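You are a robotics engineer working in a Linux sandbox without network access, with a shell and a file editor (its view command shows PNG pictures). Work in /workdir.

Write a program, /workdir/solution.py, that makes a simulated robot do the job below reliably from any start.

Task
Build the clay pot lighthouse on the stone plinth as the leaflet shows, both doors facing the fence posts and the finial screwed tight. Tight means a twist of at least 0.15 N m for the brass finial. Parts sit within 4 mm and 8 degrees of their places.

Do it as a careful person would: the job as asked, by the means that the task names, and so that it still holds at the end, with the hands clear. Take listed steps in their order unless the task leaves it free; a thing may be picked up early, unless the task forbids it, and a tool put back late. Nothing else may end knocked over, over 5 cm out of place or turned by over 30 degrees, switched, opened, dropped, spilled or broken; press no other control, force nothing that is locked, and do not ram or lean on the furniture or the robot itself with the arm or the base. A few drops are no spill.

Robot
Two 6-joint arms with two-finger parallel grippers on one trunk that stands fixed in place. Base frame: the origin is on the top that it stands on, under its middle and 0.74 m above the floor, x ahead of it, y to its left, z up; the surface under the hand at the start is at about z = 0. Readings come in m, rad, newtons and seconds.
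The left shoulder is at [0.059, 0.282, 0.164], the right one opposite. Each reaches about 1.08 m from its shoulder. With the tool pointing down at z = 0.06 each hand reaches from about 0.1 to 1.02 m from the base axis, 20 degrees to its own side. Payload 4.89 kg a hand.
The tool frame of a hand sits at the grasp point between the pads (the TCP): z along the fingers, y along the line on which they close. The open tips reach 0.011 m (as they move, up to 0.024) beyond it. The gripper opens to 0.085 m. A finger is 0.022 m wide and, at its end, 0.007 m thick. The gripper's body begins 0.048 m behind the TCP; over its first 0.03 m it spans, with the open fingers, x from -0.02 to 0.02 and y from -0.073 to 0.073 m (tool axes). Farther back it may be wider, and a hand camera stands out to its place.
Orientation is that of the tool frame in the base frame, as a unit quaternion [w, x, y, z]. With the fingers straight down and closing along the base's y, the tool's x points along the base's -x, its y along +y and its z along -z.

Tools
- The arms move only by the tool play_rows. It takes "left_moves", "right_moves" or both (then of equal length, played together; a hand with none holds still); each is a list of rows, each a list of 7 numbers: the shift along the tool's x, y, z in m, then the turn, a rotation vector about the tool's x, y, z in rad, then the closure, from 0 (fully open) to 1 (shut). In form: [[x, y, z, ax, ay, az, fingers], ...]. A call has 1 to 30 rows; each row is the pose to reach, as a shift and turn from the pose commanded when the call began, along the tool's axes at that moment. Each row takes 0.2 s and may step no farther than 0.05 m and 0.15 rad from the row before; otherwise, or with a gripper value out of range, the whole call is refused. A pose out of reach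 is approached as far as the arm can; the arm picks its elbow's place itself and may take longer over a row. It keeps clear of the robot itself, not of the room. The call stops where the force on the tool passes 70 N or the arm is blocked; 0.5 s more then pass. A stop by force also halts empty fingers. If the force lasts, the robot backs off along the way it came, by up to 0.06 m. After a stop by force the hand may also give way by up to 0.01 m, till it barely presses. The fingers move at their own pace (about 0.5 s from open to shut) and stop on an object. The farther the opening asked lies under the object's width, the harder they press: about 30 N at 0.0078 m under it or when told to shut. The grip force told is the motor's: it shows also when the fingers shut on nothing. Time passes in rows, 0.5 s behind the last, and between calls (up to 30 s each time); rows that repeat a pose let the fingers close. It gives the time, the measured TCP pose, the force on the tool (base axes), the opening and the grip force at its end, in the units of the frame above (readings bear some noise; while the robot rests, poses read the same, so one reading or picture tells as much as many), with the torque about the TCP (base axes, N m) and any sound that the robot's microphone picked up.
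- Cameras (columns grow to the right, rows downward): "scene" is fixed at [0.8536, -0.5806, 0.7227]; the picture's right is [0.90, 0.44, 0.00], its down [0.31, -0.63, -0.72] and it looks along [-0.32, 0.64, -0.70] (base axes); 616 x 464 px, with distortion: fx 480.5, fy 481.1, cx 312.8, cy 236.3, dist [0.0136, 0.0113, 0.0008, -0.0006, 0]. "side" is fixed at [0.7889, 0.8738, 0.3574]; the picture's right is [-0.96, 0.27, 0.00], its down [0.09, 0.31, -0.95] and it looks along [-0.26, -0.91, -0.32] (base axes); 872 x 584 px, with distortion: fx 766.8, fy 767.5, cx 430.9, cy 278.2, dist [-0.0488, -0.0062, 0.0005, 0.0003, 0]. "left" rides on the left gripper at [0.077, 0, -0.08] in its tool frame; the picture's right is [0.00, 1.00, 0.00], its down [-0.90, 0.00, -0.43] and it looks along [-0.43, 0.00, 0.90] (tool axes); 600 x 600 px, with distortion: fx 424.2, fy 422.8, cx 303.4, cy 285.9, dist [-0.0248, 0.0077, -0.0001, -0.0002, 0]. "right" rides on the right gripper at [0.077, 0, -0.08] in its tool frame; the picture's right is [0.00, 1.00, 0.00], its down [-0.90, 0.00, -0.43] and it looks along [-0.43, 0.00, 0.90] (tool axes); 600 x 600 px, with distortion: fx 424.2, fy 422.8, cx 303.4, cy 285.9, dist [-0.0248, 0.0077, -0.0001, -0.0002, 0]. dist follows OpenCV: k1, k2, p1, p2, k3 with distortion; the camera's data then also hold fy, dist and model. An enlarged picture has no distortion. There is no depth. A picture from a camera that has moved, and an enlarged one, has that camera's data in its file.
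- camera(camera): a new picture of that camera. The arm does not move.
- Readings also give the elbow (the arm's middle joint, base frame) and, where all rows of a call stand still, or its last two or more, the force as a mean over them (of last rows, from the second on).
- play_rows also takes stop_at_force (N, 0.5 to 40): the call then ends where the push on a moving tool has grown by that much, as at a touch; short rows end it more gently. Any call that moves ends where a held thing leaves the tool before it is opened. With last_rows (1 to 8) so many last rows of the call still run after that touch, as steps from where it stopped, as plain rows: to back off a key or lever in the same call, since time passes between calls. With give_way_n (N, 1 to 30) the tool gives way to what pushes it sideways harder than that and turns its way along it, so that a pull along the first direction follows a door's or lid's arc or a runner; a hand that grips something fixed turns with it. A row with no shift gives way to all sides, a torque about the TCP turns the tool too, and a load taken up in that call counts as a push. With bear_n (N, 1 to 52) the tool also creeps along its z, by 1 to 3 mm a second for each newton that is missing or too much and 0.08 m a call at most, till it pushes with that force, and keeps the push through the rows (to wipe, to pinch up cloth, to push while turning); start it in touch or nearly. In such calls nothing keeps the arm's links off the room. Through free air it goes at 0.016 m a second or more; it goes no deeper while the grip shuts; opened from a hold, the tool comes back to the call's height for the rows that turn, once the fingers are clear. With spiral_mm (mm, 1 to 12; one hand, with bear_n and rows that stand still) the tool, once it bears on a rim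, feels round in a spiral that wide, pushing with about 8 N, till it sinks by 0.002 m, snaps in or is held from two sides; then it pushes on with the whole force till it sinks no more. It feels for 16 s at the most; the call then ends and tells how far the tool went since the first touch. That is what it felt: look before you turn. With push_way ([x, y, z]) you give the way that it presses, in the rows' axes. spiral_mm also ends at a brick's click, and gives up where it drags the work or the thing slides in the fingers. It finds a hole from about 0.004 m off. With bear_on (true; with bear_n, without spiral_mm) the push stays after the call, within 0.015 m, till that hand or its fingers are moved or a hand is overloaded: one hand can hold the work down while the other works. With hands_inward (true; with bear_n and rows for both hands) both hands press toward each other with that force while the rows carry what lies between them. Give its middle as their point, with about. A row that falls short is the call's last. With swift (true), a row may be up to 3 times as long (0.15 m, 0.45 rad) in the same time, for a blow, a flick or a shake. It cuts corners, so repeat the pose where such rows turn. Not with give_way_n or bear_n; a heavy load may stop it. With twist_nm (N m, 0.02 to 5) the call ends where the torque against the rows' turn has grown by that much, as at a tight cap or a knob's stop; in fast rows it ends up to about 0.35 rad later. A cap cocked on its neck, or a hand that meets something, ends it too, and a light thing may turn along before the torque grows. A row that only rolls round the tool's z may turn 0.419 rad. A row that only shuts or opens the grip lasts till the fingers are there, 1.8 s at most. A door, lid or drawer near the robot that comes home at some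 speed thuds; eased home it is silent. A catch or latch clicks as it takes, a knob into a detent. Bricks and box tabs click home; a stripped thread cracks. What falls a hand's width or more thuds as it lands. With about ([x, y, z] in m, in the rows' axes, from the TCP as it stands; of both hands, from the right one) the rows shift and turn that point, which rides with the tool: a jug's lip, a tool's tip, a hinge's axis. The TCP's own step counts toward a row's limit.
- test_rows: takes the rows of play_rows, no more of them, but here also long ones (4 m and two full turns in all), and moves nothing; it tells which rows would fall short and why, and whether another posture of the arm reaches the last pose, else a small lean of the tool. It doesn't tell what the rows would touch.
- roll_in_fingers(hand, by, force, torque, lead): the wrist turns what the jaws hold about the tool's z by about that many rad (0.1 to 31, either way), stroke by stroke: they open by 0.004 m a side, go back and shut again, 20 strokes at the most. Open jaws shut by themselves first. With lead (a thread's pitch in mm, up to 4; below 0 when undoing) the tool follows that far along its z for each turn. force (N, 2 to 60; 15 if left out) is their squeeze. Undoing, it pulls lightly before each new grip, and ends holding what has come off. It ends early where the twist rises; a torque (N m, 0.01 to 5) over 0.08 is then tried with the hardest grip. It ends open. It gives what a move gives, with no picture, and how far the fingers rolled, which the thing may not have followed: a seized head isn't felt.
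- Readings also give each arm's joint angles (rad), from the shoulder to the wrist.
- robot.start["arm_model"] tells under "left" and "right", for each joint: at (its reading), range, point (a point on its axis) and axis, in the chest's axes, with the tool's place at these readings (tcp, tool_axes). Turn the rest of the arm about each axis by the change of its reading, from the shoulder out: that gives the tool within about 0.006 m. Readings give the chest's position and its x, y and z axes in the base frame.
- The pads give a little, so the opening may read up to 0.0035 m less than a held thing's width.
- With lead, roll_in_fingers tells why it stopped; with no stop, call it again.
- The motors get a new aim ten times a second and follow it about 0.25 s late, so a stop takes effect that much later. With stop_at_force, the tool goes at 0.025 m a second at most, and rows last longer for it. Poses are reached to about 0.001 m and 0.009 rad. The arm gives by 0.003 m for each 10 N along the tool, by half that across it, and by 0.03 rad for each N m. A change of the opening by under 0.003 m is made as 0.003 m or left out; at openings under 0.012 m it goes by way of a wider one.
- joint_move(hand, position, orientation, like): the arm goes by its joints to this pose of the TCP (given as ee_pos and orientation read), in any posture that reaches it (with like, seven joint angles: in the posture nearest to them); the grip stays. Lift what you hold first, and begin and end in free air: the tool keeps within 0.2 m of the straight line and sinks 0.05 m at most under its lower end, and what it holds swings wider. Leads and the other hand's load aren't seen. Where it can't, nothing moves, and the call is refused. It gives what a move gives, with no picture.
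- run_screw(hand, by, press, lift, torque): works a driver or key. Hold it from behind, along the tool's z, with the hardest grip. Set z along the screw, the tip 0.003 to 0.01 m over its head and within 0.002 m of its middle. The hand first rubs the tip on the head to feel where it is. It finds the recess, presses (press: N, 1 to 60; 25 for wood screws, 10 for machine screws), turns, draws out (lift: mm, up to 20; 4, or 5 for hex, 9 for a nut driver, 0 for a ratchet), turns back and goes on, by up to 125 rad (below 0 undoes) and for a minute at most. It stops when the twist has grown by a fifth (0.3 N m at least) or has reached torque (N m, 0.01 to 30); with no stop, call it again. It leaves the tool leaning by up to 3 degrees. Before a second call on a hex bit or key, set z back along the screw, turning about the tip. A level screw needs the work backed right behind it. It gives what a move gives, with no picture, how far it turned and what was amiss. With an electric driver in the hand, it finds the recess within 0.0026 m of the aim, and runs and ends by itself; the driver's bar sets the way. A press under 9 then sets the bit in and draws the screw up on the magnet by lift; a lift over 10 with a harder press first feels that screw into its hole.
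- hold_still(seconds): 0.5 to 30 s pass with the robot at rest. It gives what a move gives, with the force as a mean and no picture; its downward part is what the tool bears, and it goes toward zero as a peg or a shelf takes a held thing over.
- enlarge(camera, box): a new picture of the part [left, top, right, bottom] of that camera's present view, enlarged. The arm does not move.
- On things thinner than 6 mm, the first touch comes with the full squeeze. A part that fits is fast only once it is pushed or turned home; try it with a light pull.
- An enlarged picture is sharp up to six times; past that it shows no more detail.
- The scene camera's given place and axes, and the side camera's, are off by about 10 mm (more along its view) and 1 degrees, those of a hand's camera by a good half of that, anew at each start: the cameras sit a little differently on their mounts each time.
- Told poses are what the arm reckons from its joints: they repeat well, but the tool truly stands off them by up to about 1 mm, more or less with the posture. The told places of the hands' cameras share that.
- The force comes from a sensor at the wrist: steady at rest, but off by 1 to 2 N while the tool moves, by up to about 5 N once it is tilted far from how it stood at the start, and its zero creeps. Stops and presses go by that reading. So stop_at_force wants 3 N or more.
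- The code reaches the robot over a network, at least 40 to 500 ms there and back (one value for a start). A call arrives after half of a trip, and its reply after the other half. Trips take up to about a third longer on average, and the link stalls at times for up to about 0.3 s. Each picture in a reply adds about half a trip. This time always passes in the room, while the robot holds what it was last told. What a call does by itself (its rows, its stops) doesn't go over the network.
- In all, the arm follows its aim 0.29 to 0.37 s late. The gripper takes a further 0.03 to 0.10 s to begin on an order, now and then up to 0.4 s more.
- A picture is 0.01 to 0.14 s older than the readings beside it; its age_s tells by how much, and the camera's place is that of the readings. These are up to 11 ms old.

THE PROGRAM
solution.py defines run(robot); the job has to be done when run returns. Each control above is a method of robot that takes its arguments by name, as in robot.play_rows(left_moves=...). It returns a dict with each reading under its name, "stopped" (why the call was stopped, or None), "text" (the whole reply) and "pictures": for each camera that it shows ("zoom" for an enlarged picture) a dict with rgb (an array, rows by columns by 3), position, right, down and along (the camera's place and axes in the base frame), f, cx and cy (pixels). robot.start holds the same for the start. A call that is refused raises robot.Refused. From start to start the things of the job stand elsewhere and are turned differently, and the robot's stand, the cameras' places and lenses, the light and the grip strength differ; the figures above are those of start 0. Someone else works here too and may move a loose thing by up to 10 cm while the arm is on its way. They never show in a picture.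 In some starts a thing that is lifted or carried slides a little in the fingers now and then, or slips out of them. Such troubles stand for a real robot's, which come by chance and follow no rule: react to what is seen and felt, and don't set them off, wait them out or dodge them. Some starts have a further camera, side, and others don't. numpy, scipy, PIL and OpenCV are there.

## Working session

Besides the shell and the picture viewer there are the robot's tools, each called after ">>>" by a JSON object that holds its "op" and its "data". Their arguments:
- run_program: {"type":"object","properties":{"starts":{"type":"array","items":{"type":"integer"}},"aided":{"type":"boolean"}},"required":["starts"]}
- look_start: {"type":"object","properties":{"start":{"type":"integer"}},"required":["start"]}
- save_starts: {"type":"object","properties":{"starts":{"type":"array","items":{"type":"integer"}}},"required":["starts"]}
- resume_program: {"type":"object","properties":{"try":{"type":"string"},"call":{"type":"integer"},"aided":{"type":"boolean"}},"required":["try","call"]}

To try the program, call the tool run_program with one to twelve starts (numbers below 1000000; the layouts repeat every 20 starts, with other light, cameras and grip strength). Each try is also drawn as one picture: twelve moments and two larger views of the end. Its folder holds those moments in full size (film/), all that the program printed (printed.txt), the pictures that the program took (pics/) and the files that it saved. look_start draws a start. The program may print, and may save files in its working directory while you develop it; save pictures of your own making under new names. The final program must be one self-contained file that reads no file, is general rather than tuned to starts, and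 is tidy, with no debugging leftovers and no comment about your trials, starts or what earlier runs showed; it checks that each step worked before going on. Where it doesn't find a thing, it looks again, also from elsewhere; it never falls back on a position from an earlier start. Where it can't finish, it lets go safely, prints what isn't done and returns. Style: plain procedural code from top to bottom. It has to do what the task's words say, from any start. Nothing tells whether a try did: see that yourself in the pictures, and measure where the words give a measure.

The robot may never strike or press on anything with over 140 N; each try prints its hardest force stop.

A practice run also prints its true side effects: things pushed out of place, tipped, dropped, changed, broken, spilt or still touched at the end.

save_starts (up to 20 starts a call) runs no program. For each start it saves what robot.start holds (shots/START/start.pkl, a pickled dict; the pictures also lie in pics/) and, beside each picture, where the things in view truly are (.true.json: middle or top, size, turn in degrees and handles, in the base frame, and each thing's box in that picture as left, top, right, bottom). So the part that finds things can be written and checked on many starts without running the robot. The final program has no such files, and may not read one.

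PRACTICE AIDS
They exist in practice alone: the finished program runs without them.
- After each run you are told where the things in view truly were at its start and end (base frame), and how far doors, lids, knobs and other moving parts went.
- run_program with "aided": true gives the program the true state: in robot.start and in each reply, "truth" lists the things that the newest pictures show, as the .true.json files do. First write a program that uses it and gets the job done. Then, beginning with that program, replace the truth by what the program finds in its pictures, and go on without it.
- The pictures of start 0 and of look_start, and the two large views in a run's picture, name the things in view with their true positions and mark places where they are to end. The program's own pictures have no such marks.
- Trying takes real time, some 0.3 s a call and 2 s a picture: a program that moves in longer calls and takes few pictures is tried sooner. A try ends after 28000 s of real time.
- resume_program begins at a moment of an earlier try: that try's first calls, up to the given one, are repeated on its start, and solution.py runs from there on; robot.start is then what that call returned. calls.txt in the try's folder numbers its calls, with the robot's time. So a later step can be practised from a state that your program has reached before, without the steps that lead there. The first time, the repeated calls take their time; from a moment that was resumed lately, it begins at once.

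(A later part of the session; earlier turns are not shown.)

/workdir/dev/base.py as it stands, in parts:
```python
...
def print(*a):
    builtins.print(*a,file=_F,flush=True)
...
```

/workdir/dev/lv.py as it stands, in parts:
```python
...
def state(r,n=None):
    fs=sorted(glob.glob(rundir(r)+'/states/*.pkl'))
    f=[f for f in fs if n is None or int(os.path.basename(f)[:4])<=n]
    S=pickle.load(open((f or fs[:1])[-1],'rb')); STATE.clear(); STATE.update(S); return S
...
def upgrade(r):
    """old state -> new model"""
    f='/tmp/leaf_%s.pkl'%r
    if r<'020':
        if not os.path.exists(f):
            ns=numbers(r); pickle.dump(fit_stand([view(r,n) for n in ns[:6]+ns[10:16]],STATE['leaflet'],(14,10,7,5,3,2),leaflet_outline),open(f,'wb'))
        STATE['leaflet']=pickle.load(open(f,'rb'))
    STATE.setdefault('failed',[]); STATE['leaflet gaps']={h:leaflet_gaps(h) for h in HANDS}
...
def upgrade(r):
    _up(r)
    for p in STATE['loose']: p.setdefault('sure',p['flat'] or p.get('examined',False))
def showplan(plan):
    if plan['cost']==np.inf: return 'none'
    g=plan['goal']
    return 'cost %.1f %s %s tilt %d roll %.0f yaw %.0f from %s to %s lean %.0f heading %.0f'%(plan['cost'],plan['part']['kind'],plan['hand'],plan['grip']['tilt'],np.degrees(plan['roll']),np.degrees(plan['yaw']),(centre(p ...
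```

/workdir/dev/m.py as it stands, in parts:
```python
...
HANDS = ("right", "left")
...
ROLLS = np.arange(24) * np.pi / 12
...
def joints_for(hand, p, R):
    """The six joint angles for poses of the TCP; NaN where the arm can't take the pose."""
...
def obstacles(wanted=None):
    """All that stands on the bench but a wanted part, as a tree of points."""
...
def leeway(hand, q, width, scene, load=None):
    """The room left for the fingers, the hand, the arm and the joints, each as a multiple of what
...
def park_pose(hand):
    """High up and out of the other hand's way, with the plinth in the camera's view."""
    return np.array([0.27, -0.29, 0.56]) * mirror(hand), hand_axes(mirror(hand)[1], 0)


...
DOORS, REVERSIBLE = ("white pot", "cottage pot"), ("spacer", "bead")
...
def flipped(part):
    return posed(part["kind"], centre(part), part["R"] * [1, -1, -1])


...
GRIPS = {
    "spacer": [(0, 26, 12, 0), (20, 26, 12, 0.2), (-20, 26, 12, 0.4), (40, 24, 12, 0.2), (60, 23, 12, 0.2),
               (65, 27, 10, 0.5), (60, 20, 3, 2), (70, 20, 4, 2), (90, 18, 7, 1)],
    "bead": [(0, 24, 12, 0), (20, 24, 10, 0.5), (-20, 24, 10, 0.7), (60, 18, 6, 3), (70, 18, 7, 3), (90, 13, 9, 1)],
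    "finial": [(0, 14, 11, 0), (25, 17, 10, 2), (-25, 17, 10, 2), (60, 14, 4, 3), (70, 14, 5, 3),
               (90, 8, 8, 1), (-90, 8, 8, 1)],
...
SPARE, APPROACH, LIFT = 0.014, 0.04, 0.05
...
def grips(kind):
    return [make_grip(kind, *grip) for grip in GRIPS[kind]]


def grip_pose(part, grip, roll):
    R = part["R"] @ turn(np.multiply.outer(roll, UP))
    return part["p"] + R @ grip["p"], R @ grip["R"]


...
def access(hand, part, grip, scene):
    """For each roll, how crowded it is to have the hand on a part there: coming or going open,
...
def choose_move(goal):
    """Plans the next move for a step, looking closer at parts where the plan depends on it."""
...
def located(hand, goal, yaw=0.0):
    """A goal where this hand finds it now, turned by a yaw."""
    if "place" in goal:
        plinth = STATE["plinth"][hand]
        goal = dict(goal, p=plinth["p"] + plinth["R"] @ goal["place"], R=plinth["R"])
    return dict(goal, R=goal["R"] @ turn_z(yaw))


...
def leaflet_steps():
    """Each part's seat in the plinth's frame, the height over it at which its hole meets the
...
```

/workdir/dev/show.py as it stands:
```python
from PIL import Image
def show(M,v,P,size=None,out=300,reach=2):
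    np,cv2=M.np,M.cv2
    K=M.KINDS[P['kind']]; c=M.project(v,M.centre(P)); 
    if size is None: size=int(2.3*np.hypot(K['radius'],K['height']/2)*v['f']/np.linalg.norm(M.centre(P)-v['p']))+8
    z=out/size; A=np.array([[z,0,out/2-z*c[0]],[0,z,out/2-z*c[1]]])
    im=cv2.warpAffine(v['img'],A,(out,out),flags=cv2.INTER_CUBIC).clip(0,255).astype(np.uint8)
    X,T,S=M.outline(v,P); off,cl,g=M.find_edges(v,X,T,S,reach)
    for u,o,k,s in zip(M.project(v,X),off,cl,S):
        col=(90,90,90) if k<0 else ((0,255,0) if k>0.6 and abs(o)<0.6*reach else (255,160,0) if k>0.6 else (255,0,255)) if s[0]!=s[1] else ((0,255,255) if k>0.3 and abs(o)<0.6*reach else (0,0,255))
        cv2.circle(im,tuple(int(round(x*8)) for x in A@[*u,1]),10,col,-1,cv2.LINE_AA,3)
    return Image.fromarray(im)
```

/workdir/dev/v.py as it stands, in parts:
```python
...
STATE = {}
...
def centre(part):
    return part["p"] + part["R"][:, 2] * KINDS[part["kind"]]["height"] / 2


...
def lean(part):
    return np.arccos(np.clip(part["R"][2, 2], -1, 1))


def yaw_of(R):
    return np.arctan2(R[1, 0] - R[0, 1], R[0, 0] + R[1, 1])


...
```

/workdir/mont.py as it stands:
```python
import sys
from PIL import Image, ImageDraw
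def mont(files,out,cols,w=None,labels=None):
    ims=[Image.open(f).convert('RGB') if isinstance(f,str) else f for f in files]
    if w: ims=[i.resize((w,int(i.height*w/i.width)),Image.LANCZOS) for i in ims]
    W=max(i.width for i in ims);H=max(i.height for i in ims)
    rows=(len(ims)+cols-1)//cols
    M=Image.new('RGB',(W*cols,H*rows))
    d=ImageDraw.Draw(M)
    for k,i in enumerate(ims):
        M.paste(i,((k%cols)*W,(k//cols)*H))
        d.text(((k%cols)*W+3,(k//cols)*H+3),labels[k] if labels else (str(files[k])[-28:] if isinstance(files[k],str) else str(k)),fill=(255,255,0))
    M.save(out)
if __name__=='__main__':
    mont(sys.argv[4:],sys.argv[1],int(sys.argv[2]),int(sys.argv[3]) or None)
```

```bash
cd /workdir && sed -n 880,1213p dev/m.py; cat dev/foot.py; cat dev/lv.py | head -120
```

```text
                                (0.006, 0.004, 0.003, 0.002, 0.001, 0.001), trust=0.75) for drop in (0, 0.005, 0.011))
    for name, fit in (("tight", part), ("loose", slid)):  # DEV
        log("held", name, (centre(fit) - centre(guess)) @ R * 1000, np.degrees(rotvec(fit["R"] @ guess["R"].T) @ R), "%.2f" % fit["score"], "y %.2f" % ((centre(fit) - p) @ R[:, 1] * 1000))  # DEV
    if slid["score"] > max(part["score"] + 0.1, 0.55):
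        part = slid
    if part["score"] > 0.45:
        STATE["held"].update(posed(part["kind"], (centre(part) - p) @ R * [1, 0, 1], squared(R.T @ part["R"])))
    return part["score"] > 0.2


def located(hand, goal, yaw=0.0):
    """A goal where this hand finds it now, turned by a yaw."""
    if "place" in goal:
        plinth = STATE["plinth"][hand]
        goal = dict(goal, p=plinth["p"] + plinth["R"] @ goal["place"], R=plinth["R"])
    return dict(goal, R=goal["R"] @ turn_z(yaw))


def holding_pose(goal, height, shift=0):
    """The TCP's pose that has the held part this high over its goal."""
    R = goal["R"] @ STATE["held"]["R"].T
    return goal["p"] + height * UP + shift - R @ STATE["held"]["p"], R


def height_over(goal):
    return held_part()["p"][2] - goal["p"][2]


def choose_goal(hand):
    """The best of the held part's goals and its yaw there, for the way that it is held."""
    held, scene, choices = STATE["held"], obstacles(), []
    grip = dict(p=-held["p"] @ held["R"], R=held["R"].T, width=held["width"], dislike=0)
    for goal in held["goals"]:
        end = located(hand, goal, held["yaw"])
        cost = access(hand, dict(end, p=end["p"] + 0.002 * UP), grip, scene) + 0.3 * np.minimum(ROLLS, 2 * np.pi - ROLLS)
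        best = 0 if goal.get("door") else cost.argmin()
        choices.append(dict(cost=cost[best] + 10 * lean(end), goal=goal, yaw=held["yaw"] + ROLLS[best]))
    choice = cheapest(choices)
    if choice["cost"] == np.inf:
        raise Trouble(f"there is no room to set the {held['kind']} down")
    return choice["goal"], choice["yaw"]


def hover(hand):
    """Carries the held part to over its goal, and measures both anew from there."""
    plinth_has_moved()
    for _ in range(3):
        goal, yaw = choose_goal(hand)
        go(hand, *holding_pose(located(hand, goal, yaw), goal.get("clear", LIFT)))
        STATE["clear"] = pose(hand)[0][2]
        view = snap(hand)
        if not measure_held(view) and "place" in goal:
            raise Trouble(f"the {goal['kind']} has shifted in the fingers")
        if not plinth_has_moved():
            break
    if "place" in goal:
        track_plinth(view)
    goal = located(hand, goal, yaw)
    slide(hand, *holding_pose(goal, goal.get("clear", LIFT)))
    return goal


def sink(hand, depth, step, force):
    """Lowers the hand till it touches, first easing off whatever pushes it sideways."""
    p, R = STATE["aim"][hand]
    push = (reading(hand, "contact_force") - STATE["free"]) * [1, 1, 0]
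    if np.linalg.norm(push) > 1.2:
        slide(hand, p + unit(push) * min(0.0002 + np.linalg.norm(push) / 4500, 0.0015), R, touching=True)
    return rise(hand, -depth, step, touching=True, stop_at_force=force)


def bring_to_entry(hand, goal, shift=0):
    slide(hand, *holding_pose(goal, goal["entry"] + 0.003, shift), 0.005, stop_at_force=5)
    if height_over(goal) > goal["entry"] + 0.006:
        raise Trouble(f"the {goal['kind']} met something over its place")
    STATE["free"] = reading(hand, "contact_force")


def thread_on(hand, goal):
    """Feels for the hole in widening rings till the part sinks."""
    for shift in RINGS:
        bring_to_entry(hand, goal, shift)
        for _ in range(2):
            sink(hand, height_over(goal) - goal["entry"] + 0.0055, 0.001, 4)
            log("thread", shift * 1000, (held_part()["p"] - goal["p"] - goal["entry"] * UP) * 1000, reading(hand, "contact_force") - STATE["free"])  # DEV
            if height_over(goal) < goal["entry"] - 0.004:
                return
        rise(hand, goal["entry"] + 0.003 - height_over(goal))
    raise Trouble(f"the {goal['kind']} doesn't go on")


def seat(hand, goal):
    """Takes the part straight down till it rests."""
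    touches = 0
    for _ in range(14):
        height = height_over(goal)
        log("seat", (held_part()["p"] - goal["p"]) * 1000, reading(hand, "contact_force") - STATE["free"])  # DEV
        if height < 0.007:
            sink(hand, height + 0.004, 0.0008, 5)
            touches += 1
            log("seated", (held_part()["p"] - goal["p"]) * 1000, reading(hand, "contact_force") - STATE["free"])  # DEV
            if height_over(goal) < 0.0025 or touches > 2 or "place" not in goal:
                return
        elif not sink(hand, min(height - 0.005, 0.04), 0.004, 12 if "place" in goal else 5):
            if "place" not in goal and height_over(goal) < 0.025:
                return
    raise Trouble(f"the {goal['kind']} sticks")


def meet_thread(hand, goal):
    """Sets the finial lightly on the rod's tip."""
    bring_to_entry(hand, goal)
    for _ in range(2):
        touched = not sink(hand, height_over(goal) - goal["entry"] + 0.005, 0.0008, 4)
        log("thread", touched, (held_part()["p"] - goal["p"] - goal["entry"] * UP) * 1000, reading(hand, "contact_force") - STATE["free"])  # DEV
    if not touched and height_over(goal) < goal["entry"] - 0.0045:
        raise Trouble("the finial doesn't meet the rod")


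def screw_tight(hand, goal):
    """Turns the finial down the rod's thread till the wrist feels the torque, with the finial low.

    Where the pads slip on the seated finial, less torque is asked for, but still enough."""
    low, torque, STATE["held"] = holding_pose(goal, 0)[0][2], TORQUE, None
    STATE["opening"][hand] = 2 * KINDS["finial"]["radius"] + SPARE
    for by in (20, 13, 8, 6, 6, 6, 6, 6):
        stopped = call("roll_in_fingers", hand=hand, by=by, lead=PITCH, torque=torque)["stopped"]
        height = pose(hand)[0][2] - low
        log("screw", stopped, STATE["reply"].get("fingers rolled"), "%.1f" % (height * 1000), torque)  # DEV
        if "torque asked" in str(stopped) and height < 0.004:
            print(f"The finial took a twist of {torque:.2f} N m.")
            return
        if stopped and height >= 0.004:
            call("roll_in_fingers", hand=hand, by=-3, lead=-PITCH)
        elif height < -0.0005:
            torque = max(torque - 0.04, LEAST_TORQUE)
            set_fingers(hand, STATE["opening"][hand])
            rise(hand, 0.0005 - height)
    raise Trouble("the finial doesn't get tight")


def let_go(hand):
    """Opens the fingers a little and backs off."""
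    width = STATE["held"]["width"] + SPARE if STATE["held"] else STATE["opening"][hand] or OPEN
    STATE["held"] = None
    set_fingers(hand, min(width, OPEN))
    p, R = pose(hand)
    slide(hand, p - APPROACH * R[:, 2], R, 0.012)
    STATE["opening"][hand] = OPEN
    slide(hand, *standoff(p, R))


def set_down(hand):
    """Brings the held part to its goal and lets go of it there; gives that goal."""
    held = STATE["held"]
    goal = located(hand, held["goals"][0], held["yaw"]) if held["on_rod"] else hover(hand)
    STATE.update(free=reading(hand, "contact_force"), last=goal["p"])
    checkpoint("hover")  # DEV
    if "place" in goal and not held["on_rod"]:
        (meet_thread if goal["screw"] else thread_on)(hand, goal)
        if plinth_has_moved():
            raise Trouble(f"the {goal['kind']} has missed the plinth")
    (screw_tight if goal.get("screw") else seat)(hand, goal)
    let_go(hand)
    return dict(goal.get("ends", goal), door=held["door"], sure="ends" not in goal)


# ---------------------------------------------------------------- the job


def leaflet_steps():
    """Each part's seat in the plinth's frame, the height over it at which its hole meets the
    rod, the dowel or the deck, and the height at which it is clear of them."""
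    steps = []
    for peg, tip, kinds in ((ROD, KINDS["rod"]["height"], ORDER[:9]), (DOWEL, KINDS["dowel"]["height"], ORDER[9:11])):
        top = DECK
        for kind in kinds:
            profile = KINDS[kind]["profile"]
            ceiling = profile[0, 1]
            foot = max(top - ceiling, DECK)
            steps.append(dict(kind=kind, place=peg + foot * UP, entry=tip - foot - ceiling, clear=tip - foot + 0.02))
            top = foot + (profile[-2, 1] if kind == "saucer" else KINDS[kind]["height"])
    for hole in HOLES:
        steps.append(dict(kind="post", place=hole - HOLE_DEPTH * UP, entry=HOLE_DEPTH, clear=HOLE_DEPTH + 0.03,
                          sunk=HOLE_DEPTH + 0.001))
    return [dict(step, number=number, door=step["kind"] in DOORS, screw=step["kind"] == "finial")
            for number, step in enumerate(steps)]


def seen_at_seat(step, view, raised=0.0):
    """The step's part as a view shows it at its seat, or None."""
    seat_ = located(view["hand"], step)
    seat_["p"] = seat_["p"] + raised * UP
    part = fit_part([view], seat_, ties(0.02, 0.0015, 0.001), (0.003, 0.002, 0.0012), trust=0.7)
    log("placed", step["kind"], (centre(part) - centre(seat_)) * 1000, "lean %.1f score %.2f" % (np.degrees(lean(part)), part["score"]))  # DEV
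    if part["score"] > 0.5 and np.linalg.norm(centre(part) - centre(seat_)) < 0.0035 and lean(part) < 0.1:
        return part
    return None


def accept(step, view, tight):
    """Counts a step as done if a view shows its part seated, with the door to the fence and the
    finial tight. A seated part that fails in these counts as loose again. Gives False for an empty seat."""
    track_plinth(view)
    part = seen_at_seat(step, view)
    if step["screw"] and not tight:
        part = part or seen_at_seat(step, view, 0.005)
    if part is None:
        return False
    part["flat"] = part["sure"] = done = True
    if step["screw"] and not tight:
        part["clear"], done = 0, False
    elif step["door"]:
        STATE["loose"].append(part)
        learn_door(part, [view])
        forget(part)
        error = np.degrees(yaw_of(part["R"] @ STATE["plinth"]["right"]["R"].T))
        log("door error %.1f" % error)  # DEV
        done = abs(error) < 5
    STATE["built" if done else "loose"].append(part)
    return True


def look_for_seated(step, tight=False):
    """Looks at a step's seat from two sides, and accepts what stands there."""
    seat_ = located("right", step)
    return any(accept(step, look_at(centre(seat_), seat_["R"] @ [1, side, 2]), tight) for side in (-0.7, 0.7))


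def advance(step):
    """One move toward a step: a part goes to its seat, or to a free place on the way there."""
    if not STATE["held"]:
        plinth_has_moved()
        plan = choose_move(located("right", step))
        log("plan", plan["part"]["kind"], "cost %.1f" % plan["cost"], plan["hand"], "tilt", plan["grip"]["tilt"], "roll %.0f yaw %.0f" % (np.degrees(plan["roll"]), np.degrees(plan["yaw"])), plan["part"]["p"] * 1000, plan["goal"]["p"] * 1000)  # DEV
        STATE["trying"] = (plan["hand"], plan["grip"]["tilt"])
        take(plan)
    hand = STATE["busy"]
    part = set_down(hand)
    if "place" not in part:
        STATE["loose"].append(part)
        if part["sure"]:
            confirm(part, [snap(hand)])
        return
    plinth_has_moved()
    if not accept(step, snap(hand), tight=True) and not look_for_seated(step, tight=True):
        raise Trouble(f"the {step['kind']} isn't on its seat")


def put_aside():
    """Makes the free places on the bench the held part's goals."""
    spots = free_spots(held_part(), 10)
    STATE["held"].update(goals=spots + [stop for spot in spots[:3] for stop in fallen_stops(spot)], yaw=0.0)


def recover(step):
    """Gets clear after a trouble. A part still held is tried once more and then put aside;
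    a part that was lost is looked for."""
    hand, held = STATE["busy"], STATE["held"]
    STATE["failed"].append(STATE["trying"])
    if held:
        rise(hand, max(STATE["clear"] - pose(hand)[0][2], 0), 0.005, touching=True)
        held["misses"] += 1
        if held["misses"] > 1:
            put_aside()
        return
    if STATE["opening"][hand] < OPEN:
        STATE["opening"][hand] = max(STATE["opening"][hand], reading(hand, "width") + SPARE)
        let_go(hand)
    plinth_has_moved()
    near_seat = np.hypot(*(STATE["last"] - located("right", step)["p"])[:2]) < 0.05
    if step["kind"] in missing_kinds() and near_seat:
        look_for_seated(step)
    if missing_kinds():
        search_near(STATE["last"])


def undone():
    done = [part["number"] for part in STATE["built"]]
    return [step for step in leaflet_steps() if step["number"] not in done]


def build():
    """Works through the leaflet, with a limited number of moves for each part."""
    while undone():
        step, troubled = undone()[0], False
        STATE["failed"] = []
        for _ in range(16):
            checkpoint("step")  # DEV
            try:
                recover(step) if troubled else advance(step)
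                troubled = False
            except Trouble as trouble:
                print("Trouble:", trouble)
                log("TROUBLE", trouble)  # DEV
                troubled = True
            if STATE["built"] and STATE["built"][-1]["number"] == step["number"]:
                break
        else:
            raise Trouble(f"the {step['kind']} couldn't be brought to its place")


def withdraw():
    """Puts down what is still held and takes the hand out of the way."""
    hand = STATE["busy"]
    if STATE["held"]:
        try:
            rise(hand, max(STATE["clear"] - pose(hand)[0][2], 0), 0.005, touching=True)
            put_aside()
            STATE["loose"].append(set_down(hand))
        except Trouble:
            rise(hand, -pose(hand)[0][2], 0.005, stop_at_force=5)
    if STATE["opening"][hand] < OPEN:
        let_go(hand)
    park(hand)


def run(robot):
    unknown_bench = dict(p=np.array([0.5, 0.04, 0]), R=np.eye(3), half=np.array([0.28, 0.22]), top=0.235)
    STATE.update(robot=robot, reply=robot.start, mount={hand: np.zeros(6) for hand in HANDS}, wood={}, plinth={},
                 watched={}, opening=dict.fromkeys(HANDS, OPEN), busy=None, held=None, trying=None, loose=[],
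                 built=[], last=unknown_bench["p"], boards=[unknown_bench], failed=[])
    STATE["aim"] = {hand: pose(hand) for hand in HANDS}
    try:
        if not resumed():  # DEV
            survey()  # DEVINDENT
        build()
    except Trouble as trouble:
        print("Stopped:", trouble)
    try:
        withdraw()
    except Trouble as trouble:
        print("The hand isn't clear:", trouble)
    print("Not done: " + ", ".join(step["kind"] for step in undone()) if undone() else "The lighthouse is built.")


import pickle, os, time, traceback
np.set_printoptions(precision=1, suppress=True, linewidth=200)
DEV = dict(n=0, views=0)
def log(*a):
    with open("trace.txt", "a") as f:
        print("%4d %6.1f" % (DEV["n"], STATE["reply"]["time"]), *a, file=f)
def trace(name, arguments, reply):
    DEV["n"] += 1
    if name == "camera": return
    h = "left" if "left_moves" in arguments or arguments.get("hand") == "left" else "right"
    rows = arguments.get(h + "_moves", [])
    with open("moves.txt", "a") as f:
        print(DEV["n"], reply.get("time"), name, h, len(rows), reading(h, "ee_pos") * 1000, "F", reply[h + "_contact_force"], "T", reply[h + "_wrist_torque"], "w", reply[h + "_width"], reply[h + "_grasp_force"], reply[h + "_joint angles"], str(reply["stopped"])[:150], file=f)
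    if reply["stopped"] and "as much as was asked" not in reply["stopped"]: log("STOP", reply["stopped"])
def keep(view):
    os.makedirs("views", exist_ok=True)
    v = dict(view); img = v.pop("img"); v.pop("free")
    v["png"] = cv2.imencode(".png", np.round(img).astype(np.uint8))[1]
    v["held"] = STATE["held"]; v["mount"] = dict(STATE["mount"]); v["wood"] = dict(STATE["wood"])
    pickle.dump(v, open("views/%04d.pkl" % DEV["n"], "wb"))
def checkpoint(tag):
    os.makedirs("states", exist_ok=True)
    pickle.dump({k: v for k, v in STATE.items() if k != "robot"}, open("states/%04d_%s.pkl" % (DEV["n"], tag), "wb"))
    if tag == "step" and len(STATE["built"]) >= STOP_AFTER: raise SystemExit
def resumed():
    if not RESUME: return False
    reply = STATE["reply"]
    STATE.update(pickle.load(open(RESUME, "rb")))
    if "left_ee_pos" in reply: STATE["reply"] = reply
    DEV["n"] = int(os.path.basename(RESUME)[:4])
    return True
_run = run
def run(robot):
    try:
        _run(robot)
    except SystemExit:
        pass
    except Exception:
        print(traceback.format_exc()[-1500:])
    checkpoint("end")
import sys,pickle,glob,os; sys.path.insert(0,'/workdir'); sys.path.insert(0,'/workdir/dev')
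import solution as M
from solution import *
from show import show
from mont import mont
from PIL import Image
def rundir(r): return r if '/' in r else '/workdir/runs/'+r
def state(r,n=None):
    fs=sorted(glob.glob(rundir(r)+'/states/*.pkl'))
    f=[f for f in fs if n is None or int(os.path.basename(f)[:4])<=n]
    S=pickle.load(open((f or fs[:1])[-1],'rb')); STATE.clear(); STATE.update(S); return S
def view(r,n):
    v=pickle.load(open(rundir(r)+'/views/%04d.pkl'%n,'rb'))
    v['img']=cv2.imdecode(v.pop('png'),1).astype(np.float32); v.setdefault('screens',[]); v.setdefault('robot',np.c_[carried(*v['tool'],finger_balls(v.get('width',0)))]); mask_robot(v); v['n']=n; return v
def numbers(r): return [int(os.path.basename(f)[:4]) for f in sorted(glob.glob(rundir(r)+'/views/*.pkl'))]
def img(v): return Image.fromarray(v['img'].astype(np.uint8))
M.log=lambda *a:print(*a)
LAYOUTS={int(r.split('start')[1])%20:r[5:] for r in sorted(glob.glob('runs/01[789]_*'))}
def upgrade(r):
    """old state -> new model"""
    f='/tmp/leaf_%s.pkl'%r
    if r<'020':
        if not os.path.exists(f):
            ns=numbers(r); pickle.dump(fit_stand([view(r,n) for n in ns[:6]+ns[10:16]],STATE['leaflet'],(14,10,7,5,3,2),leaflet_outline),open(f,'wb'))
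        STATE['leaflet']=pickle.load(open(f,'rb'))
    STATE.setdefault('failed',[]); STATE['leaflet gaps']={h:leaflet_gaps(h) for h in HANDS}
_up=upgrade
def upgrade(r):
    _up(r)
    for p in STATE['loose']: p.setdefault('sure',p['flat'] or p.get('examined',False))
def showplan(plan):
    if plan['cost']==np.inf: return 'none'
    g=plan['goal']
    return 'cost %.1f %s %s tilt %d roll %.0f yaw %.0f from %s to %s lean %.0f heading %.0f'%(plan['cost'],plan['part']['kind'],plan['hand'],plan['grip']['tilt'],np.degrees(plan['roll']),np.degrees(plan['yaw']),(centre(plan['part'])*1000).round(),'GOAL' if 'place' in g else (g['p']*1000).round(),np.degrees(lean(g)),np.degrees(np.arctan2(g['R'][1,2],g['R'][0,2])))
```

```bash
cd /workdir && sed -n 336,384p dev/v.py; cat exp.sh; cat build.py
```

```text
                continue
            points, tangents, sides = outline(view, part)
            if len(points) < 10:
                continue
            pixels = float(np.clip(reach * view["f"] / np.linalg.norm(middle - view["p"]), 2, 30))
            offset, clear, pull = find_edges(view, points, tangents, sides, pixels, trust)
            weight = edge_weights(offset, clear, pixels) * np.sqrt(12 / len(points))
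            rows.append(np.c_[np.cross(points - middle, pull), pull] * weight[:, None])
            wanted.append(offset * weight)
            border = sides[:, 0] != sides[:, 1]
            if (clear[border] >= 0).mean() > (0.2 if trust else 0.5):
                shares.append((clear * (abs(offset) < 0.6 * pixels))[border & (clear >= 0)].mean())
        if not shares:
            return dict(part, score=0.0, views=0)
        best = sorted(shares)[(len(shares) - 1) // 3:]
        step = np.linalg.lstsq(np.vstack(rows), np.concatenate(wanted), rcond=None)[0]
        R = turn(step[:3]) @ part["R"]
        part.update(R=R, p=middle + step[3:] - R[:, 2] * half, score=float(np.mean(best)), views=len(shares))
    return part


def ties(tilt, level, height):
    return np.diag(1 / np.array([tilt, tilt, tilt, level, level, height]))


def paint_map(views, points):
    """The paints seen at these points, as the mean over the views, and the number of views."""
    total, count = 0, 0
    for view in views:
        uv = project(view, points)
        seen = in_view(view, uv)[..., None].astype(np.float32)
        total, count = total + paints(view, lookup(view["img"], uv)) * seen, count + seen
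    return total / np.maximum(count, 1), count[..., 0]


def spots(layers, kind, most):
    """Places where a patch of the part's paint and size shows."""
    found = []
    for height, points, likeness in layers:
        if height < kind["height"] + 0.006:
            size = 0.55 * kind["radius"] / (points[0, 1, 0] - points[0, 0, 0])
            paint = likeness[..., kind["paint"]] - (likeness[..., YELLOW] if kind["paint"] == CANE else 0)
            blob = cv2.GaussianBlur(paint, (0, 0), size) - cv2.GaussianBlur(paint, (0, 0), 2 * size)
            peak = (blob == cv2.dilate(blob, np.ones((7, 7)))) & (blob > 0.08)
            found += zip(blob[peak], points[peak])
    chosen = []
    for strength, point in sorted(found, key=lambda pair: -pair[0]):
        if len(chosen) < most and all(np.hypot(*(point - other)[:2]) > kind["radius"] + 0.005 for other in chosen):
            chosen.append(point)
#!/bin/bash
# exp.sh state.pkl  < body
python3 build.py dev $1
cat >> solution.py <<'F'

def _run(robot):
    STATE.update(robot=robot, reply=robot.start)
    resumed()
    experiment()
F
cat >> solution.py
import sys,re
"""build.py dev [resume.pkl|-] [stop_after] | final"""
src=open('/workdir/dev/v.py').read().rstrip('\n')+'\n'+open('/workdir/dev/m.py').read()
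if sys.argv[1]=='final':
    out=[]
    for l in src.split('\n'):
        if l.endswith('# DEV'): continue
        if l.endswith('# DEVINDENT'): l=l[4:].replace('  # DEVINDENT','')
        out.append(l)
    src='\n'.join(out)
else:
    res=sys.argv[2] if len(sys.argv)>2 and sys.argv[2]!='-' else ''
    if res and not res.startswith('/'): res='/workdir/'+res
    src+='\nRESUME=%r\nSTOP_AFTER=%d\n'%(res,int(sys.argv[3]) if len(sys.argv)>3 else 99)+open('/workdir/dev/foot.py').read()
open('/workdir/solution.py','w').write(src)
```

```bash
cd /workdir && python3 build.py dev && cat > /tmp/allplan.py <<'E'
from dev.lv import *
import time,sys
M.log=lambda *a:None
for L in map(int,sys.argv[1:]):
    r=LAYOUTS[L]
    state(r,0); upgrade(r)
    for p in STATE['loose']: p['sure']=True; 
    for p in STATE['loose']:
        if p['kind'] in DOORS: p['door']=True
    t0=time.time(); out=[]
    for step in leaflet_steps():
        STATE['failed']=[]
        for k in range(5):
            try: plan=M.choose_move(located('right',step))
            except Trouble as e:
                out.append('  !!%s'%e); break
            part=plan['part']; g=plan['goal']
            p,R=grip_pose(part,plan['grip'],plan['roll'])
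            q=joints_for(plan['hand'],p,R)
            gap=STATE['leaflet gaps'][plan['hand']](q[None,:2])[0]*1000
            if plan['cost']>6 or 'place' not in g or gap<5: out.append('  %d '%step['number']+showplan(plan)+' gap %.0f'%gap)
            STATE['busy']=plan['hand']
            for h in HANDS: STATE['idle'][h]=joints_for(h,*park_pose(h))
            STATE['loose']=[x for x in STATE['loose'] if x is not part]
            new=dict(located(plan['hand'],g.get('ends',g),plan['yaw']),sure=True,door=part['door']); new.pop('costs',None); new.pop('onward',None)
            if 'place' in g: STATE['built'].append(new); break
            STATE['loose'].append(new)
    print('layout',L,r,'%.0fs'%(time.time()-t0)); print('\n'.join(out),flush=True)
E
(python3 /tmp/allplan.py 0 1 2 3 4 5 6 7 8 9 > /tmp/p1.txt 2>&1 &  python3 /tmp/allplan.py 10 11 12 13 14 15 16 17 18 19 > /tmp/p2.txt 2>&1; wait); cat /tmp/p1.txt /tmp/p2.txt
```

```text
layout 0 019_start20 22s
  0 cost 7.1 white pot right tilt 0 roll 315 yaw 0 from [ 292. -250.   33.] to [ 484. -456.    0.] lean 0 heading 0 gap 128
layout 1 019_start21 19s

layout 2 018_start22 19s

layout 3 017_start3 20s

layout 4 019_start44 23s
  14 cost 8.5 post left tilt -90 roll 180 yaw -180 from [662. 149.   8.] to [569. 415.   7.] lean 90 heading -60 gap 35
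layout 5 018_start25 20s
  0 cost 6.8 white pot right tilt 0 roll 0 yaw 0 from [ 441. -436.   33.] to [ 580. -516.    0.] lean 0 heading 0 gap 34
layout 6 018_start26 17s

layout 7 019_start47 40s
  0 cost 6.7 white pot right tilt 0 roll 30 yaw -15 from [ 381. -208.   42.] to [ 616. -420.    0.] lean 0 heading 0 gap 146
  8 cost 7.8 finial left tilt -25 roll 120 yaw -15 from [480. 415.  21.] to [628. 168.   0.] lean 0 heading 0 gap 16
  10 cost 7.8 cottage roof left tilt 35 roll 240 yaw 105 from [698. 294.  12.] to GOAL lean 0 heading 0 gap 2
  12 cost 12.0 post left tilt 40 roll 270 yaw -240 from [567. 500.  22.] to GOAL lean 0 heading 0 gap -2
  !!there is no room to take the post
  !!there is no room to take the post
layout 8 019_start48 18s

layout 9 018_start29 19s

layout 10 017_start10 23s
  8 cost 8.4 finial left tilt -25 roll 90 yaw 0 from [447. 400.  21.] to [532.  84.   0.] lean 0 heading 0 gap 11
  13 cost 17.1 post left tilt 40 roll 270 yaw 75 from [481. 494.  22.] to GOAL lean 0 heading 0 gap -4
  14 cost 19.0 post right tilt 60 roll 285 yaw 45 from [565. 473.  22.] to GOAL lean 0 heading 0 gap -3
layout 11 018_start31 20s
  0 cost 5.8 white pot left tilt 0 roll 285 yaw 30 from [ 612. -158.   42.] to [640.  72.   0.] lean 0 heading 0 gap 18
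layout 12 018_start32 20s

layout 13 019_start33 19s

layout 14 019_start34 21s
  9 cost 7.8 cottage pot right tilt -20 roll 330 yaw -15 from [ 253. -270.   21.] to [ 484. -396.    0.] lean 0 heading 0 gap 53
layout 15 019_start35 20s
  5 cost 3.5 saucer left tilt 0 roll 105 yaw 0 from [699. 204.   7.] to GOAL lean 0 heading 0 gap 5
  7 cost 14.1 lantern roof left tilt 35 roll 270 yaw 45 from [560. 525.   8.] to GOAL lean 0 heading 0 gap -2
  8 cost 3.4 finial left tilt 0 roll 45 yaw 0 from [477. 420.  21.] to GOAL lean 0 heading 0 gap 4
  10 cost 16.7 cottage roof left tilt -35 roll 105 yaw -15 from [477. 561.  12.] to GOAL lean 0 heading 0 gap -3
layout 16 019_start36 18s

layout 17 019_start37 19s
  10 cost 3.3 cottage roof left tilt 0 roll 30 yaw 0 from [700. 217.  12.] to GOAL lean 0 heading 0 gap 4
layout 18 019_start38 20s
  7 cost 6.2 lantern roof left tilt 35 roll 15 yaw 0 from [235. 381.   8.] to GOAL lean 0 heading 0 gap 12
  10 cost 6.5 cottage roof left tilt -35 roll 105 yaw -15 from [533. 565.  12.] to GOAL lean 0 heading 0 gap 3
layout 19 019_start59 19s
  0 cost 6.7 white pot right tilt 0 roll 75 yaw 0 from [ 445. -120.   42.] to [ 484. -432.    0.] lean 0 heading 0 gap 129
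```

```bash
cd /workdir && cat > /tmp/l7.py <<'E'
from dev.lv import *
M.log=lambda *a:None
r=LAYOUTS[7]
state(r,0); upgrade(r)
print('leaflet',STATE['leaflet']['p'],np.degrees(yaw_of(STATE['leaflet']['R'])),'plinth',STATE['plinth']['right']['p'],np.degrees(yaw_of(STATE['plinth']['right']['R'])))
for p in STATE['loose']: print(p['kind'],(centre(p)*1000).round(),round(np.degrees(lean(p))),round(np.degrees(np.arctan2(p['R'][1,2],p['R'][0,2]))))
STATE['loose']=[p for p in STATE['loose'] if p['kind']=='post']
for h in HANDS: STATE['idle'][h]=joints_for(h,*park_pose(h))
for part in STATE['loose']:
    print((centre(part)*1000).round())
    scene=obstacles(part)
    for hand in HANDS:
      for g in grips('post'):
        p,R=grip_pose(part,g,ROLLS)
        ok=(abs(R[:,2,1])<0.35)&(R[:,2,2]<-0.25)
        q=joints_for(hand,p,R)
        room=leeway(hand,q,g['width']+SPARE,scene)
        fine=ok&(room[:,:4]>0).all(1)
        if fine.any():
            gaps=STATE['leaflet gaps'][hand](q[fine][:,:2])*1000
            k=gaps.argmax()
            print('  ',hand,g['tilt'],'best gap %.1f roll %.0f'%(gaps[k],np.degrees(ROLLS[fine][k])),q[fine][k].round(2),'access %.1f'%access(hand,part,g,scene).min())
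E
python3 /tmp/l7.py; ls runs/019_start47; cat runs/019_start47/printed.txt; grep plan runs/019_start47/trace.txt
```

```text
leaflet [0.3 0.1 0. ] 3.2322853329675083 plinth [0.5 0.1 0. ] 7.696109849298293
white pot [ 381. -208.   42.] 0 60
red pot [654. -92.  35.] 10 0
small pot [ 590. -273.   32.] 10 -93
saucer [635.  37.   7.] 0 73
cottage pot [387. -66.  30.] 0 -63
cottage roof [698. 294.  12.] 0 -166
lantern roof [615. 366.  17.] 0 12
bead [480. 355.  22.] 0 -161
finial [480. 415.  21.] 0 -95
spacer [ 602. -169.   27.] 0 177
post [349. 359.  22.] 0 -69
post [549. 575.  22.] 0 -155
post [567. 500.  22.] 0 -118
post [589. 473.   9.] 99 86
spacer [ 449. -303.   18.] 0 118
[349. 359.  22.]
   right 0 best gap 101.6 roll 0 [1.1 0.9 0.9 1.9 1.6 1.1] access 2.1
   right 20 best gap 112.3 roll 150 [ 1.2  1.   0.8  1.8  1.9 -1.4] access 2.7
   right -20 best gap 112.3 roll 330 [1.2 1.  0.8 1.8 1.9 1.7] access 2.8
   right 40 best gap 102.5 roll 285 [0.9 0.8 1.5 2.8 1.  2.3] access 3.3
   right 60 best gap 18.9 roll 330 [0.8 1.1 1.  1.6 0.6 1.1] access 7.8
   right 70 best gap -33.1 roll 330 [0.8 1.1 0.9 1.3 0.5 0.8] access inf
   right 50 best gap -92.9 roll 345 [0.8 1.2 0.6 1.3 0.8 0.9] access inf
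   right -50 best gap -92.9 roll 165 [ 0.8  1.2  0.6  1.3  0.8 -2.3] access inf
   left 0 best gap 13.5 roll 90 [-0.3 -0.2  2.6  2.4  1.6  1.3] access 1.8
   left 20 best gap 45.3 roll 270 [ 0.1 -0.1  2.6  2.5  1.9 -1.5] access 1.1
   left -20 best gap 45.3 roll 90 [ 0.1 -0.1  2.6  2.5  1.9  1.6] access 1.2
   left 40 best gap 67.6 roll 270 [ 0.3  0.1  2.5  2.3  2.2 -1.2] access 1.3
   left 60 best gap 33.8 roll 315 [ 0.2  0.4  2.   1.5  2.1 -0.3] access 1.8
   left 70 best gap 18.6 roll 315 [ 0.2  0.6  1.9  1.3  2.1 -0.2] access 4.7
   left 50 best gap 42.6 roll 315 [ 0.2  0.3  2.1  1.7  2.  -0.4] access 2.3
   left -50 best gap 42.6 roll 135 [0.2 0.3 2.1 1.7 2.  2.7] access 3.5
[549. 575.  22.]
   left 0 best gap -34.3 roll 0 [-0.6  0.3  2.1  2.4  1.6 -0.6] access inf
   left 20 best gap -22.1 roll 285 [-0.4  0.3  2.1  2.5  1.9 -1.7] access inf
   left -20 best gap -22.1 roll 105 [-0.4  0.3  2.1  2.5  1.9  1.4] access inf
   left 40 best gap -18.5 roll 270 [-0.3  0.4  2.2  2.8  2.2 -1.9] access inf
   left 60 best gap -141.9 roll 270 [-0.1  0.6  2.2  3.   2.6 -1.8] access inf
   left 70 best gap -209.8 roll 345 [-0.3  0.9  1.2  0.9  2.1 -0.2] access inf
   left 50 best gap -31.9 roll 270 [-0.2  0.5  2.2  2.9  2.4 -1.8] access inf
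   left -50 best gap -31.9 roll 90 [-0.2  0.5  2.2  2.9  2.4  1.3] access inf
[567. 500.  22.]
   left 0 best gap -23.1 roll 0 [-0.4  0.3  2.1  2.4  1.6 -0.4] access inf
   left 20 best gap -8.1 roll 255 [-0.3  0.3  2.2  2.7  1.9 -2.1] access 23.0
   left -20 best gap -8.1 roll 75 [-0.3  0.3  2.2  2.7  1.9  1. ] access 23.1
   left 40 best gap -1.7 roll 270 [-0.1  0.4  2.1  2.6  2.3 -1.7] access 10.5
   left 60 best gap -112.4 roll 255 [ 0.   0.6  2.2  3.3  2.6 -2. ] access inf
   left 70 best gap -229.6 roll 0 [-0.3  1.   1.   0.8  1.8 -0.1] access inf
   left 50 best gap -4.9 roll 270 [-0.   0.5  2.1  2.6  2.4 -1.6] access 32.6
   left -50 best gap -4.9 roll 90 [-0.   0.5  2.1  2.6  2.4  1.5] access 19.2
[589. 473.   9.]
calls.txt
film
film.png
moves.txt
pics
printed.txt
solution.py
states
trace.txt
views
Trouble: the lantern roof isn't where it was
The finial took a twist of 0.25 N m.
The lighthouse is built.
  44  104.2 plan white pot cost 6.7 right tilt 0 roll 255 yaw 0 [ 380.6 -208.5    9.1] [ 544. -420.    0.]
  67  176.6 plan white pot cost 2.3 right tilt 68 roll 330 yaw 0 [ 544.3 -420.1    0. ] [431.7 123.   22. ]
  96  230.6 plan spacer cost 2.8 right tilt 60 roll 330 yaw 0 [ 602.1 -169.1    9.1] [432.7 122.9  88. ]
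 130  297.9 plan red pot cost 2.4 right tilt 68 roll 120 yaw 210 [648.8 -92.    7.9] [432.8 122.6  73.6]
 158  349.3 plan spacer cost 2.5 right tilt 40 roll 330 yaw 0 [ 448.9 -303.2   -0. ] [432.8 123.  128.6]
 192  413.2 plan small pot cost 1.9 right tilt 60 roll 240 yaw 90 [ 590.5 -268.9    8. ] [432.6 122.9 118.2]
 221  460.8 plan saucer cost 2.3 right tilt 0 roll 15 yaw -15 [635.5  37.5   0.1] [432.7 122.9 169.2]
 248  504.3 plan bead cost 3.7 left tilt 0 roll 285 yaw 0 [480.3 355.1   9. ] [432.1 123.  173.9]
 274  548.7 plan lantern roof cost 4.0 left tilt 20 roll 240 yaw -15 [614.6 366.3   9.1] [431.5 123.  199.9]
 290  578.0 plan lantern roof cost 2.0 left tilt 0 roll 15 yaw -15 [522.5 341.9   9.1] [431.5 123.  199.9]
 315  616.6 plan finial cost 3.0 left tilt 0 roll 345 yaw -15 [480.4 415.3   9.1] [431.9 123.1 215.9]
 342  768.0 plan cottage pot cost 1.8 left tilt 40 roll 345 yaw 0 [386.9 -66.3   9.2] [441.   28.8  22. ]
 369  811.9 plan cottage roof cost 6.2 left tilt -35 roll 60 yaw 15 [698.  294.3   0.1] [441.2  28.8  64. ]
 396  857.9 plan post cost 2.0 left tilt 20 roll 0 yaw 345 [349.  358.7   0. ] [524.9  19.7  10. ]
 427  932.3 plan post cost 9.0 left tilt 40 roll 270 yaw -240 [566.9 500.    0.1] [517.9  70.1  10. ]
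 452  995.1 plan post cost 10.3 left tilt 40 roll 45 yaw 0 [548.9 575.2   0. ] [510.9 119.6  10. ]
 478 1054.0 plan post cost 19.4 left tilt -50 roll 180 yaw 90 [588.6 450.2   8. ] [504.4 169.4  10. ]
```

View /workdir/runs/019_start47/film.png

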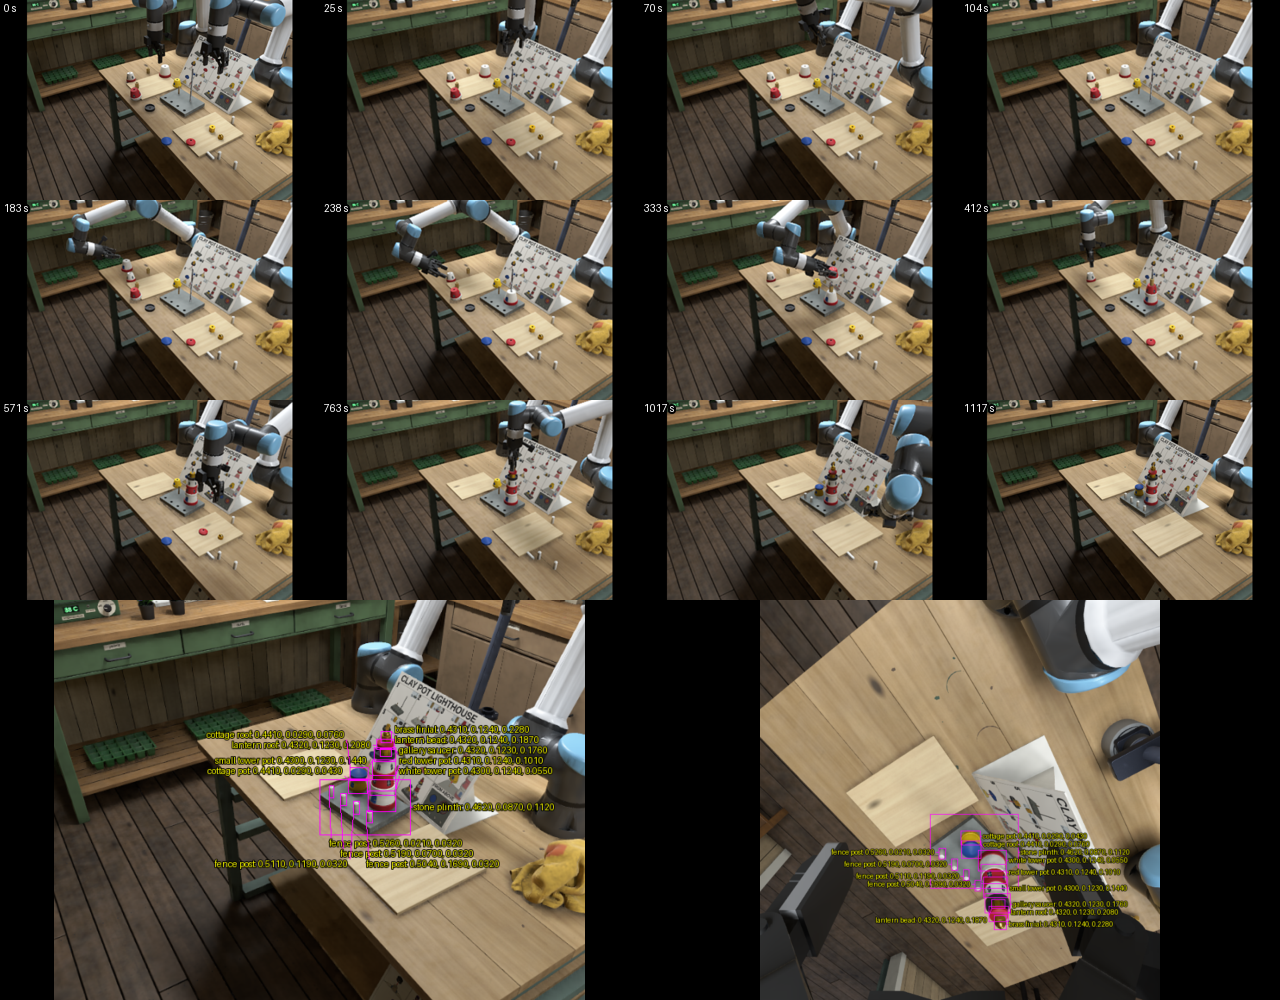

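```bash
cd /workdir && ls runs/019_start47/states | tail -12; grep -E "examine|ends|confirm post" runs/019_start47/trace.txt | tail; cat > /tmp/l7.py <<'E'
from dev.lv import *
M.log=lambda *a:None
r=LAYOUTS[7]
state(r,0); upgrade(r)
lying=[p for p in STATE['loose'] if p['kind']=='post' and lean(p)>1][0]
far=[p for p in STATE['loose'] if p['kind']=='post' and p['p'][1]>0.55][0]
print(lying['p'],lying['R'][:,2])
for h in HANDS: STATE['idle'][h]=joints_for(h,*park_pose(h))
STATE['loose']=[]
M.GRIPS['post']+= [(30,38,9,1),(-30,38,9,1),(45,39,7,1)]
for part in [far,lying,flipped(lying)]:
    print((centre(part)*1000).round())
    scene=obstacles(part)
    for hand in HANDS:
      for g in grips('post'):
        p,R=grip_pose(part,g,ROLLS)
        ok=(abs(R[:,2,1])<0.35)&(R[:,2,2]<-0.25)
        q=joints_for(hand,p,R)
        room=leeway(hand,q,g['width']+SPARE,scene)
        fine=ok&(room[:,1:4]>0).all(1)
        if fine.any():
            gaps=STATE['leaflet gaps'][hand](q[fine][:,:2])*1000
            k=gaps.argmax()
            print('  ',hand,g['tilt'],'best gap %.1f roll %.0f'%(gaps[k],np.degrees(ROLLS[fine][k])),q[fine][k].round(2).tolist(),room[fine][k].round(1),'access %.1f'%access(hand,part,g,scene).min())
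E
python3 /tmp/l7.py
```

```text
0356_hover.pkl
0368_step.pkl
0385_hover.pkl
0395_step.pkl
0412_hover.pkl
0421_step.pkl
0442_hover.pkl
0451_step.pkl
0468_hover.pkl
0477_step.pkl
0495_hover.pkl
0507_end.pkl
 427  932.3 ends 0.13
 429  959.0 confirm post [ 0.2 -0.6 -0. ] lean 0.0 score 0.93
 431  961.3 confirm post [0.3 0.  0. ] lean 0.0 score 0.90
 433  964.4 confirm post [-0.1 -0.3  0.2] lean 0.1 score 0.83
 455 1019.6 confirm post [-0.3 -0.6  0. ] lean 0.0 score 0.91
 457 1021.9 confirm post [-0.2 -0.1  0. ] lean 0.1 score 0.90
 459 1025.2 confirm post [0.2 0.1 0.1] lean 0.1 score 0.92
 481 1070.6 confirm post [-0.4  0.2 -1.5] lean 90.3 score 1.00
 483 1072.9 confirm post [ 0.1 -0.3  0.1] lean 91.0 score 0.99
 485 1076.2 confirm post [-0.1  0.6  1.5] lean 90.0 score 0.94
[0.6 0.5 0. ] [ 0.1  1.  -0.2]
[549. 575.  22.]
   left 0 best gap -34.3 roll 0 [-0.57, 0.29, 2.08, 2.37, 1.57, -0.57] [ 9.5  5.4  3.3  3.  -1. ] access inf
   left 20 best gap -22.1 roll 285 [-0.4, 0.33, 2.08, 2.46, 1.92, -1.72] [ 9.5  5.4  2.6  5.1 -1. ] access inf
   left -20 best gap -22.1 roll 105 [-0.4, 0.33, 2.08, 2.46, 1.92, 1.42] [ 9.5  5.4  2.6  5.1 -1. ] access inf
   left 40 best gap -18.5 roll 270 [-0.26, 0.42, 2.19, 2.82, 2.24, -1.9] [ 9.5  5.4  1.8  6.9 -1. ] access inf
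   left 60 best gap -141.9 roll 270 [-0.12, 0.61, 2.18, 2.99, 2.61, -1.81] [ 9.5  5.4  0.7  3.1 -1. ] access inf
   left 70 best gap -209.8 roll 345 [-0.31, 0.94, 1.16, 0.94, 2.1, -0.22] [ 9.5  3.4  0.9  6.3 -1. ] access inf
   left 50 best gap -31.9 roll 270 [-0.17, 0.51, 2.19, 2.91, 2.43, -1.84] [ 9.5  5.4  1.2  5.3 -1. ] access inf
   left -50 best gap -28.4 roll 105 [-0.17, 0.51, 2.04, 2.44, 2.44, 1.71] [ 9.5  1.   1.2  5.1 -1. ] access inf
   left 30 best gap -17.0 roll 270 [-0.33, 0.35, 2.18, 2.71, 2.06, -1.95] [9.5 5.4 2.3 6.  0. ] access 40.0
   left -30 best gap -17.0 roll 90 [-0.33, 0.35, 2.18, 2.71, 2.06, 1.19] [9.5 5.4 2.3 6.  0. ] access 40.0
   left 45 best gap -19.3 roll 270 [-0.22, 0.45, 2.19, 2.86, 2.33, -1.88] [ 9.5  5.4  1.5  6.5 -1. ] access inf
[589. 473.   9.]
   left 60 best gap -37.4 roll 345 [-0.7, 0.44, 2.03, 2.11, 0.93, -2.52] [-9.7  4.5  3.6  1.3 -1. ] access inf
   left 70 best gap -36.0 roll 0 [-0.58, 0.45, 1.91, 2.03, 1.18, -2.29] [ 4.7  5.4  3.6  2.9 -1. ] access inf
   left -50 best gap -54.4 roll 165 [-0.73, 0.51, 1.94, 1.88, 0.85, 0.46] [-9.7  5.4  3.6  1.  -1. ] access inf
   left 90 best gap -22.8 roll 15 [-0.37, 0.48, 1.79, 1.97, 1.55, -2.04] [-6.1  5.4  3.3  5.5 -1. ] access inf
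   left -90 best gap -22.8 roll 195 [-0.37, 0.48, 1.79, 1.97, 1.55, 1.1] [-6.1  5.4  3.3  5.5 -1. ] access inf
[589. 473.   9.]
   left 40 best gap -6.2 roll 0 [-0.0, 0.52, 2.08, 2.66, 2.28, 1.47] [-15.3   0.3   1.7   7.1   0.1] access inf
   left 60 best gap -5.5 roll 0 [-0.16, 0.39, 2.08, 2.56, 1.93, 1.32] [-2.9  5.4  2.5  8.2  0.1] access inf
   left 70 best gap -11.8 roll 0 [-0.24, 0.36, 2.07, 2.49, 1.75, 1.25] [-3.   5.4  2.9  7.1  0. ] access inf
   left 50 best gap -2.2 roll 0 [-0.08, 0.44, 2.08, 2.62, 2.1, 1.38] [5.3 5.4 2.2 8.5 0.1] access 11.9
   left -50 best gap -2.2 roll 180 [-0.08, 0.44, 2.08, 2.62, 2.1, -1.76] [5.3 5.4 2.2 8.5 0.1] access 12.0
   left 90 best gap -22.8 roll 345 [-0.37, 0.48, 1.79, 1.97, 1.55, 1.1] [-6.1  5.4  3.3  5.5 -1. ] access inf
   left -90 best gap -22.8 roll 165 [-0.37, 0.48, 1.79, 1.97, 1.55, -2.04] [-6.1  5.4  3.3  5.5 -1. ] access inf
   left -30 best gap -30.5 roll 180 [0.05, 0.59, 2.06, 2.68, 2.46, -1.6] [-15.3   3.8   0.5   4.9  -1. ] access inf
   left 45 best gap -2.1 roll 0 [-0.04, 0.48, 2.08, 2.64, 2.2, 1.43] [-15.3   4.6   1.9   8.2   0.1] access inf
```

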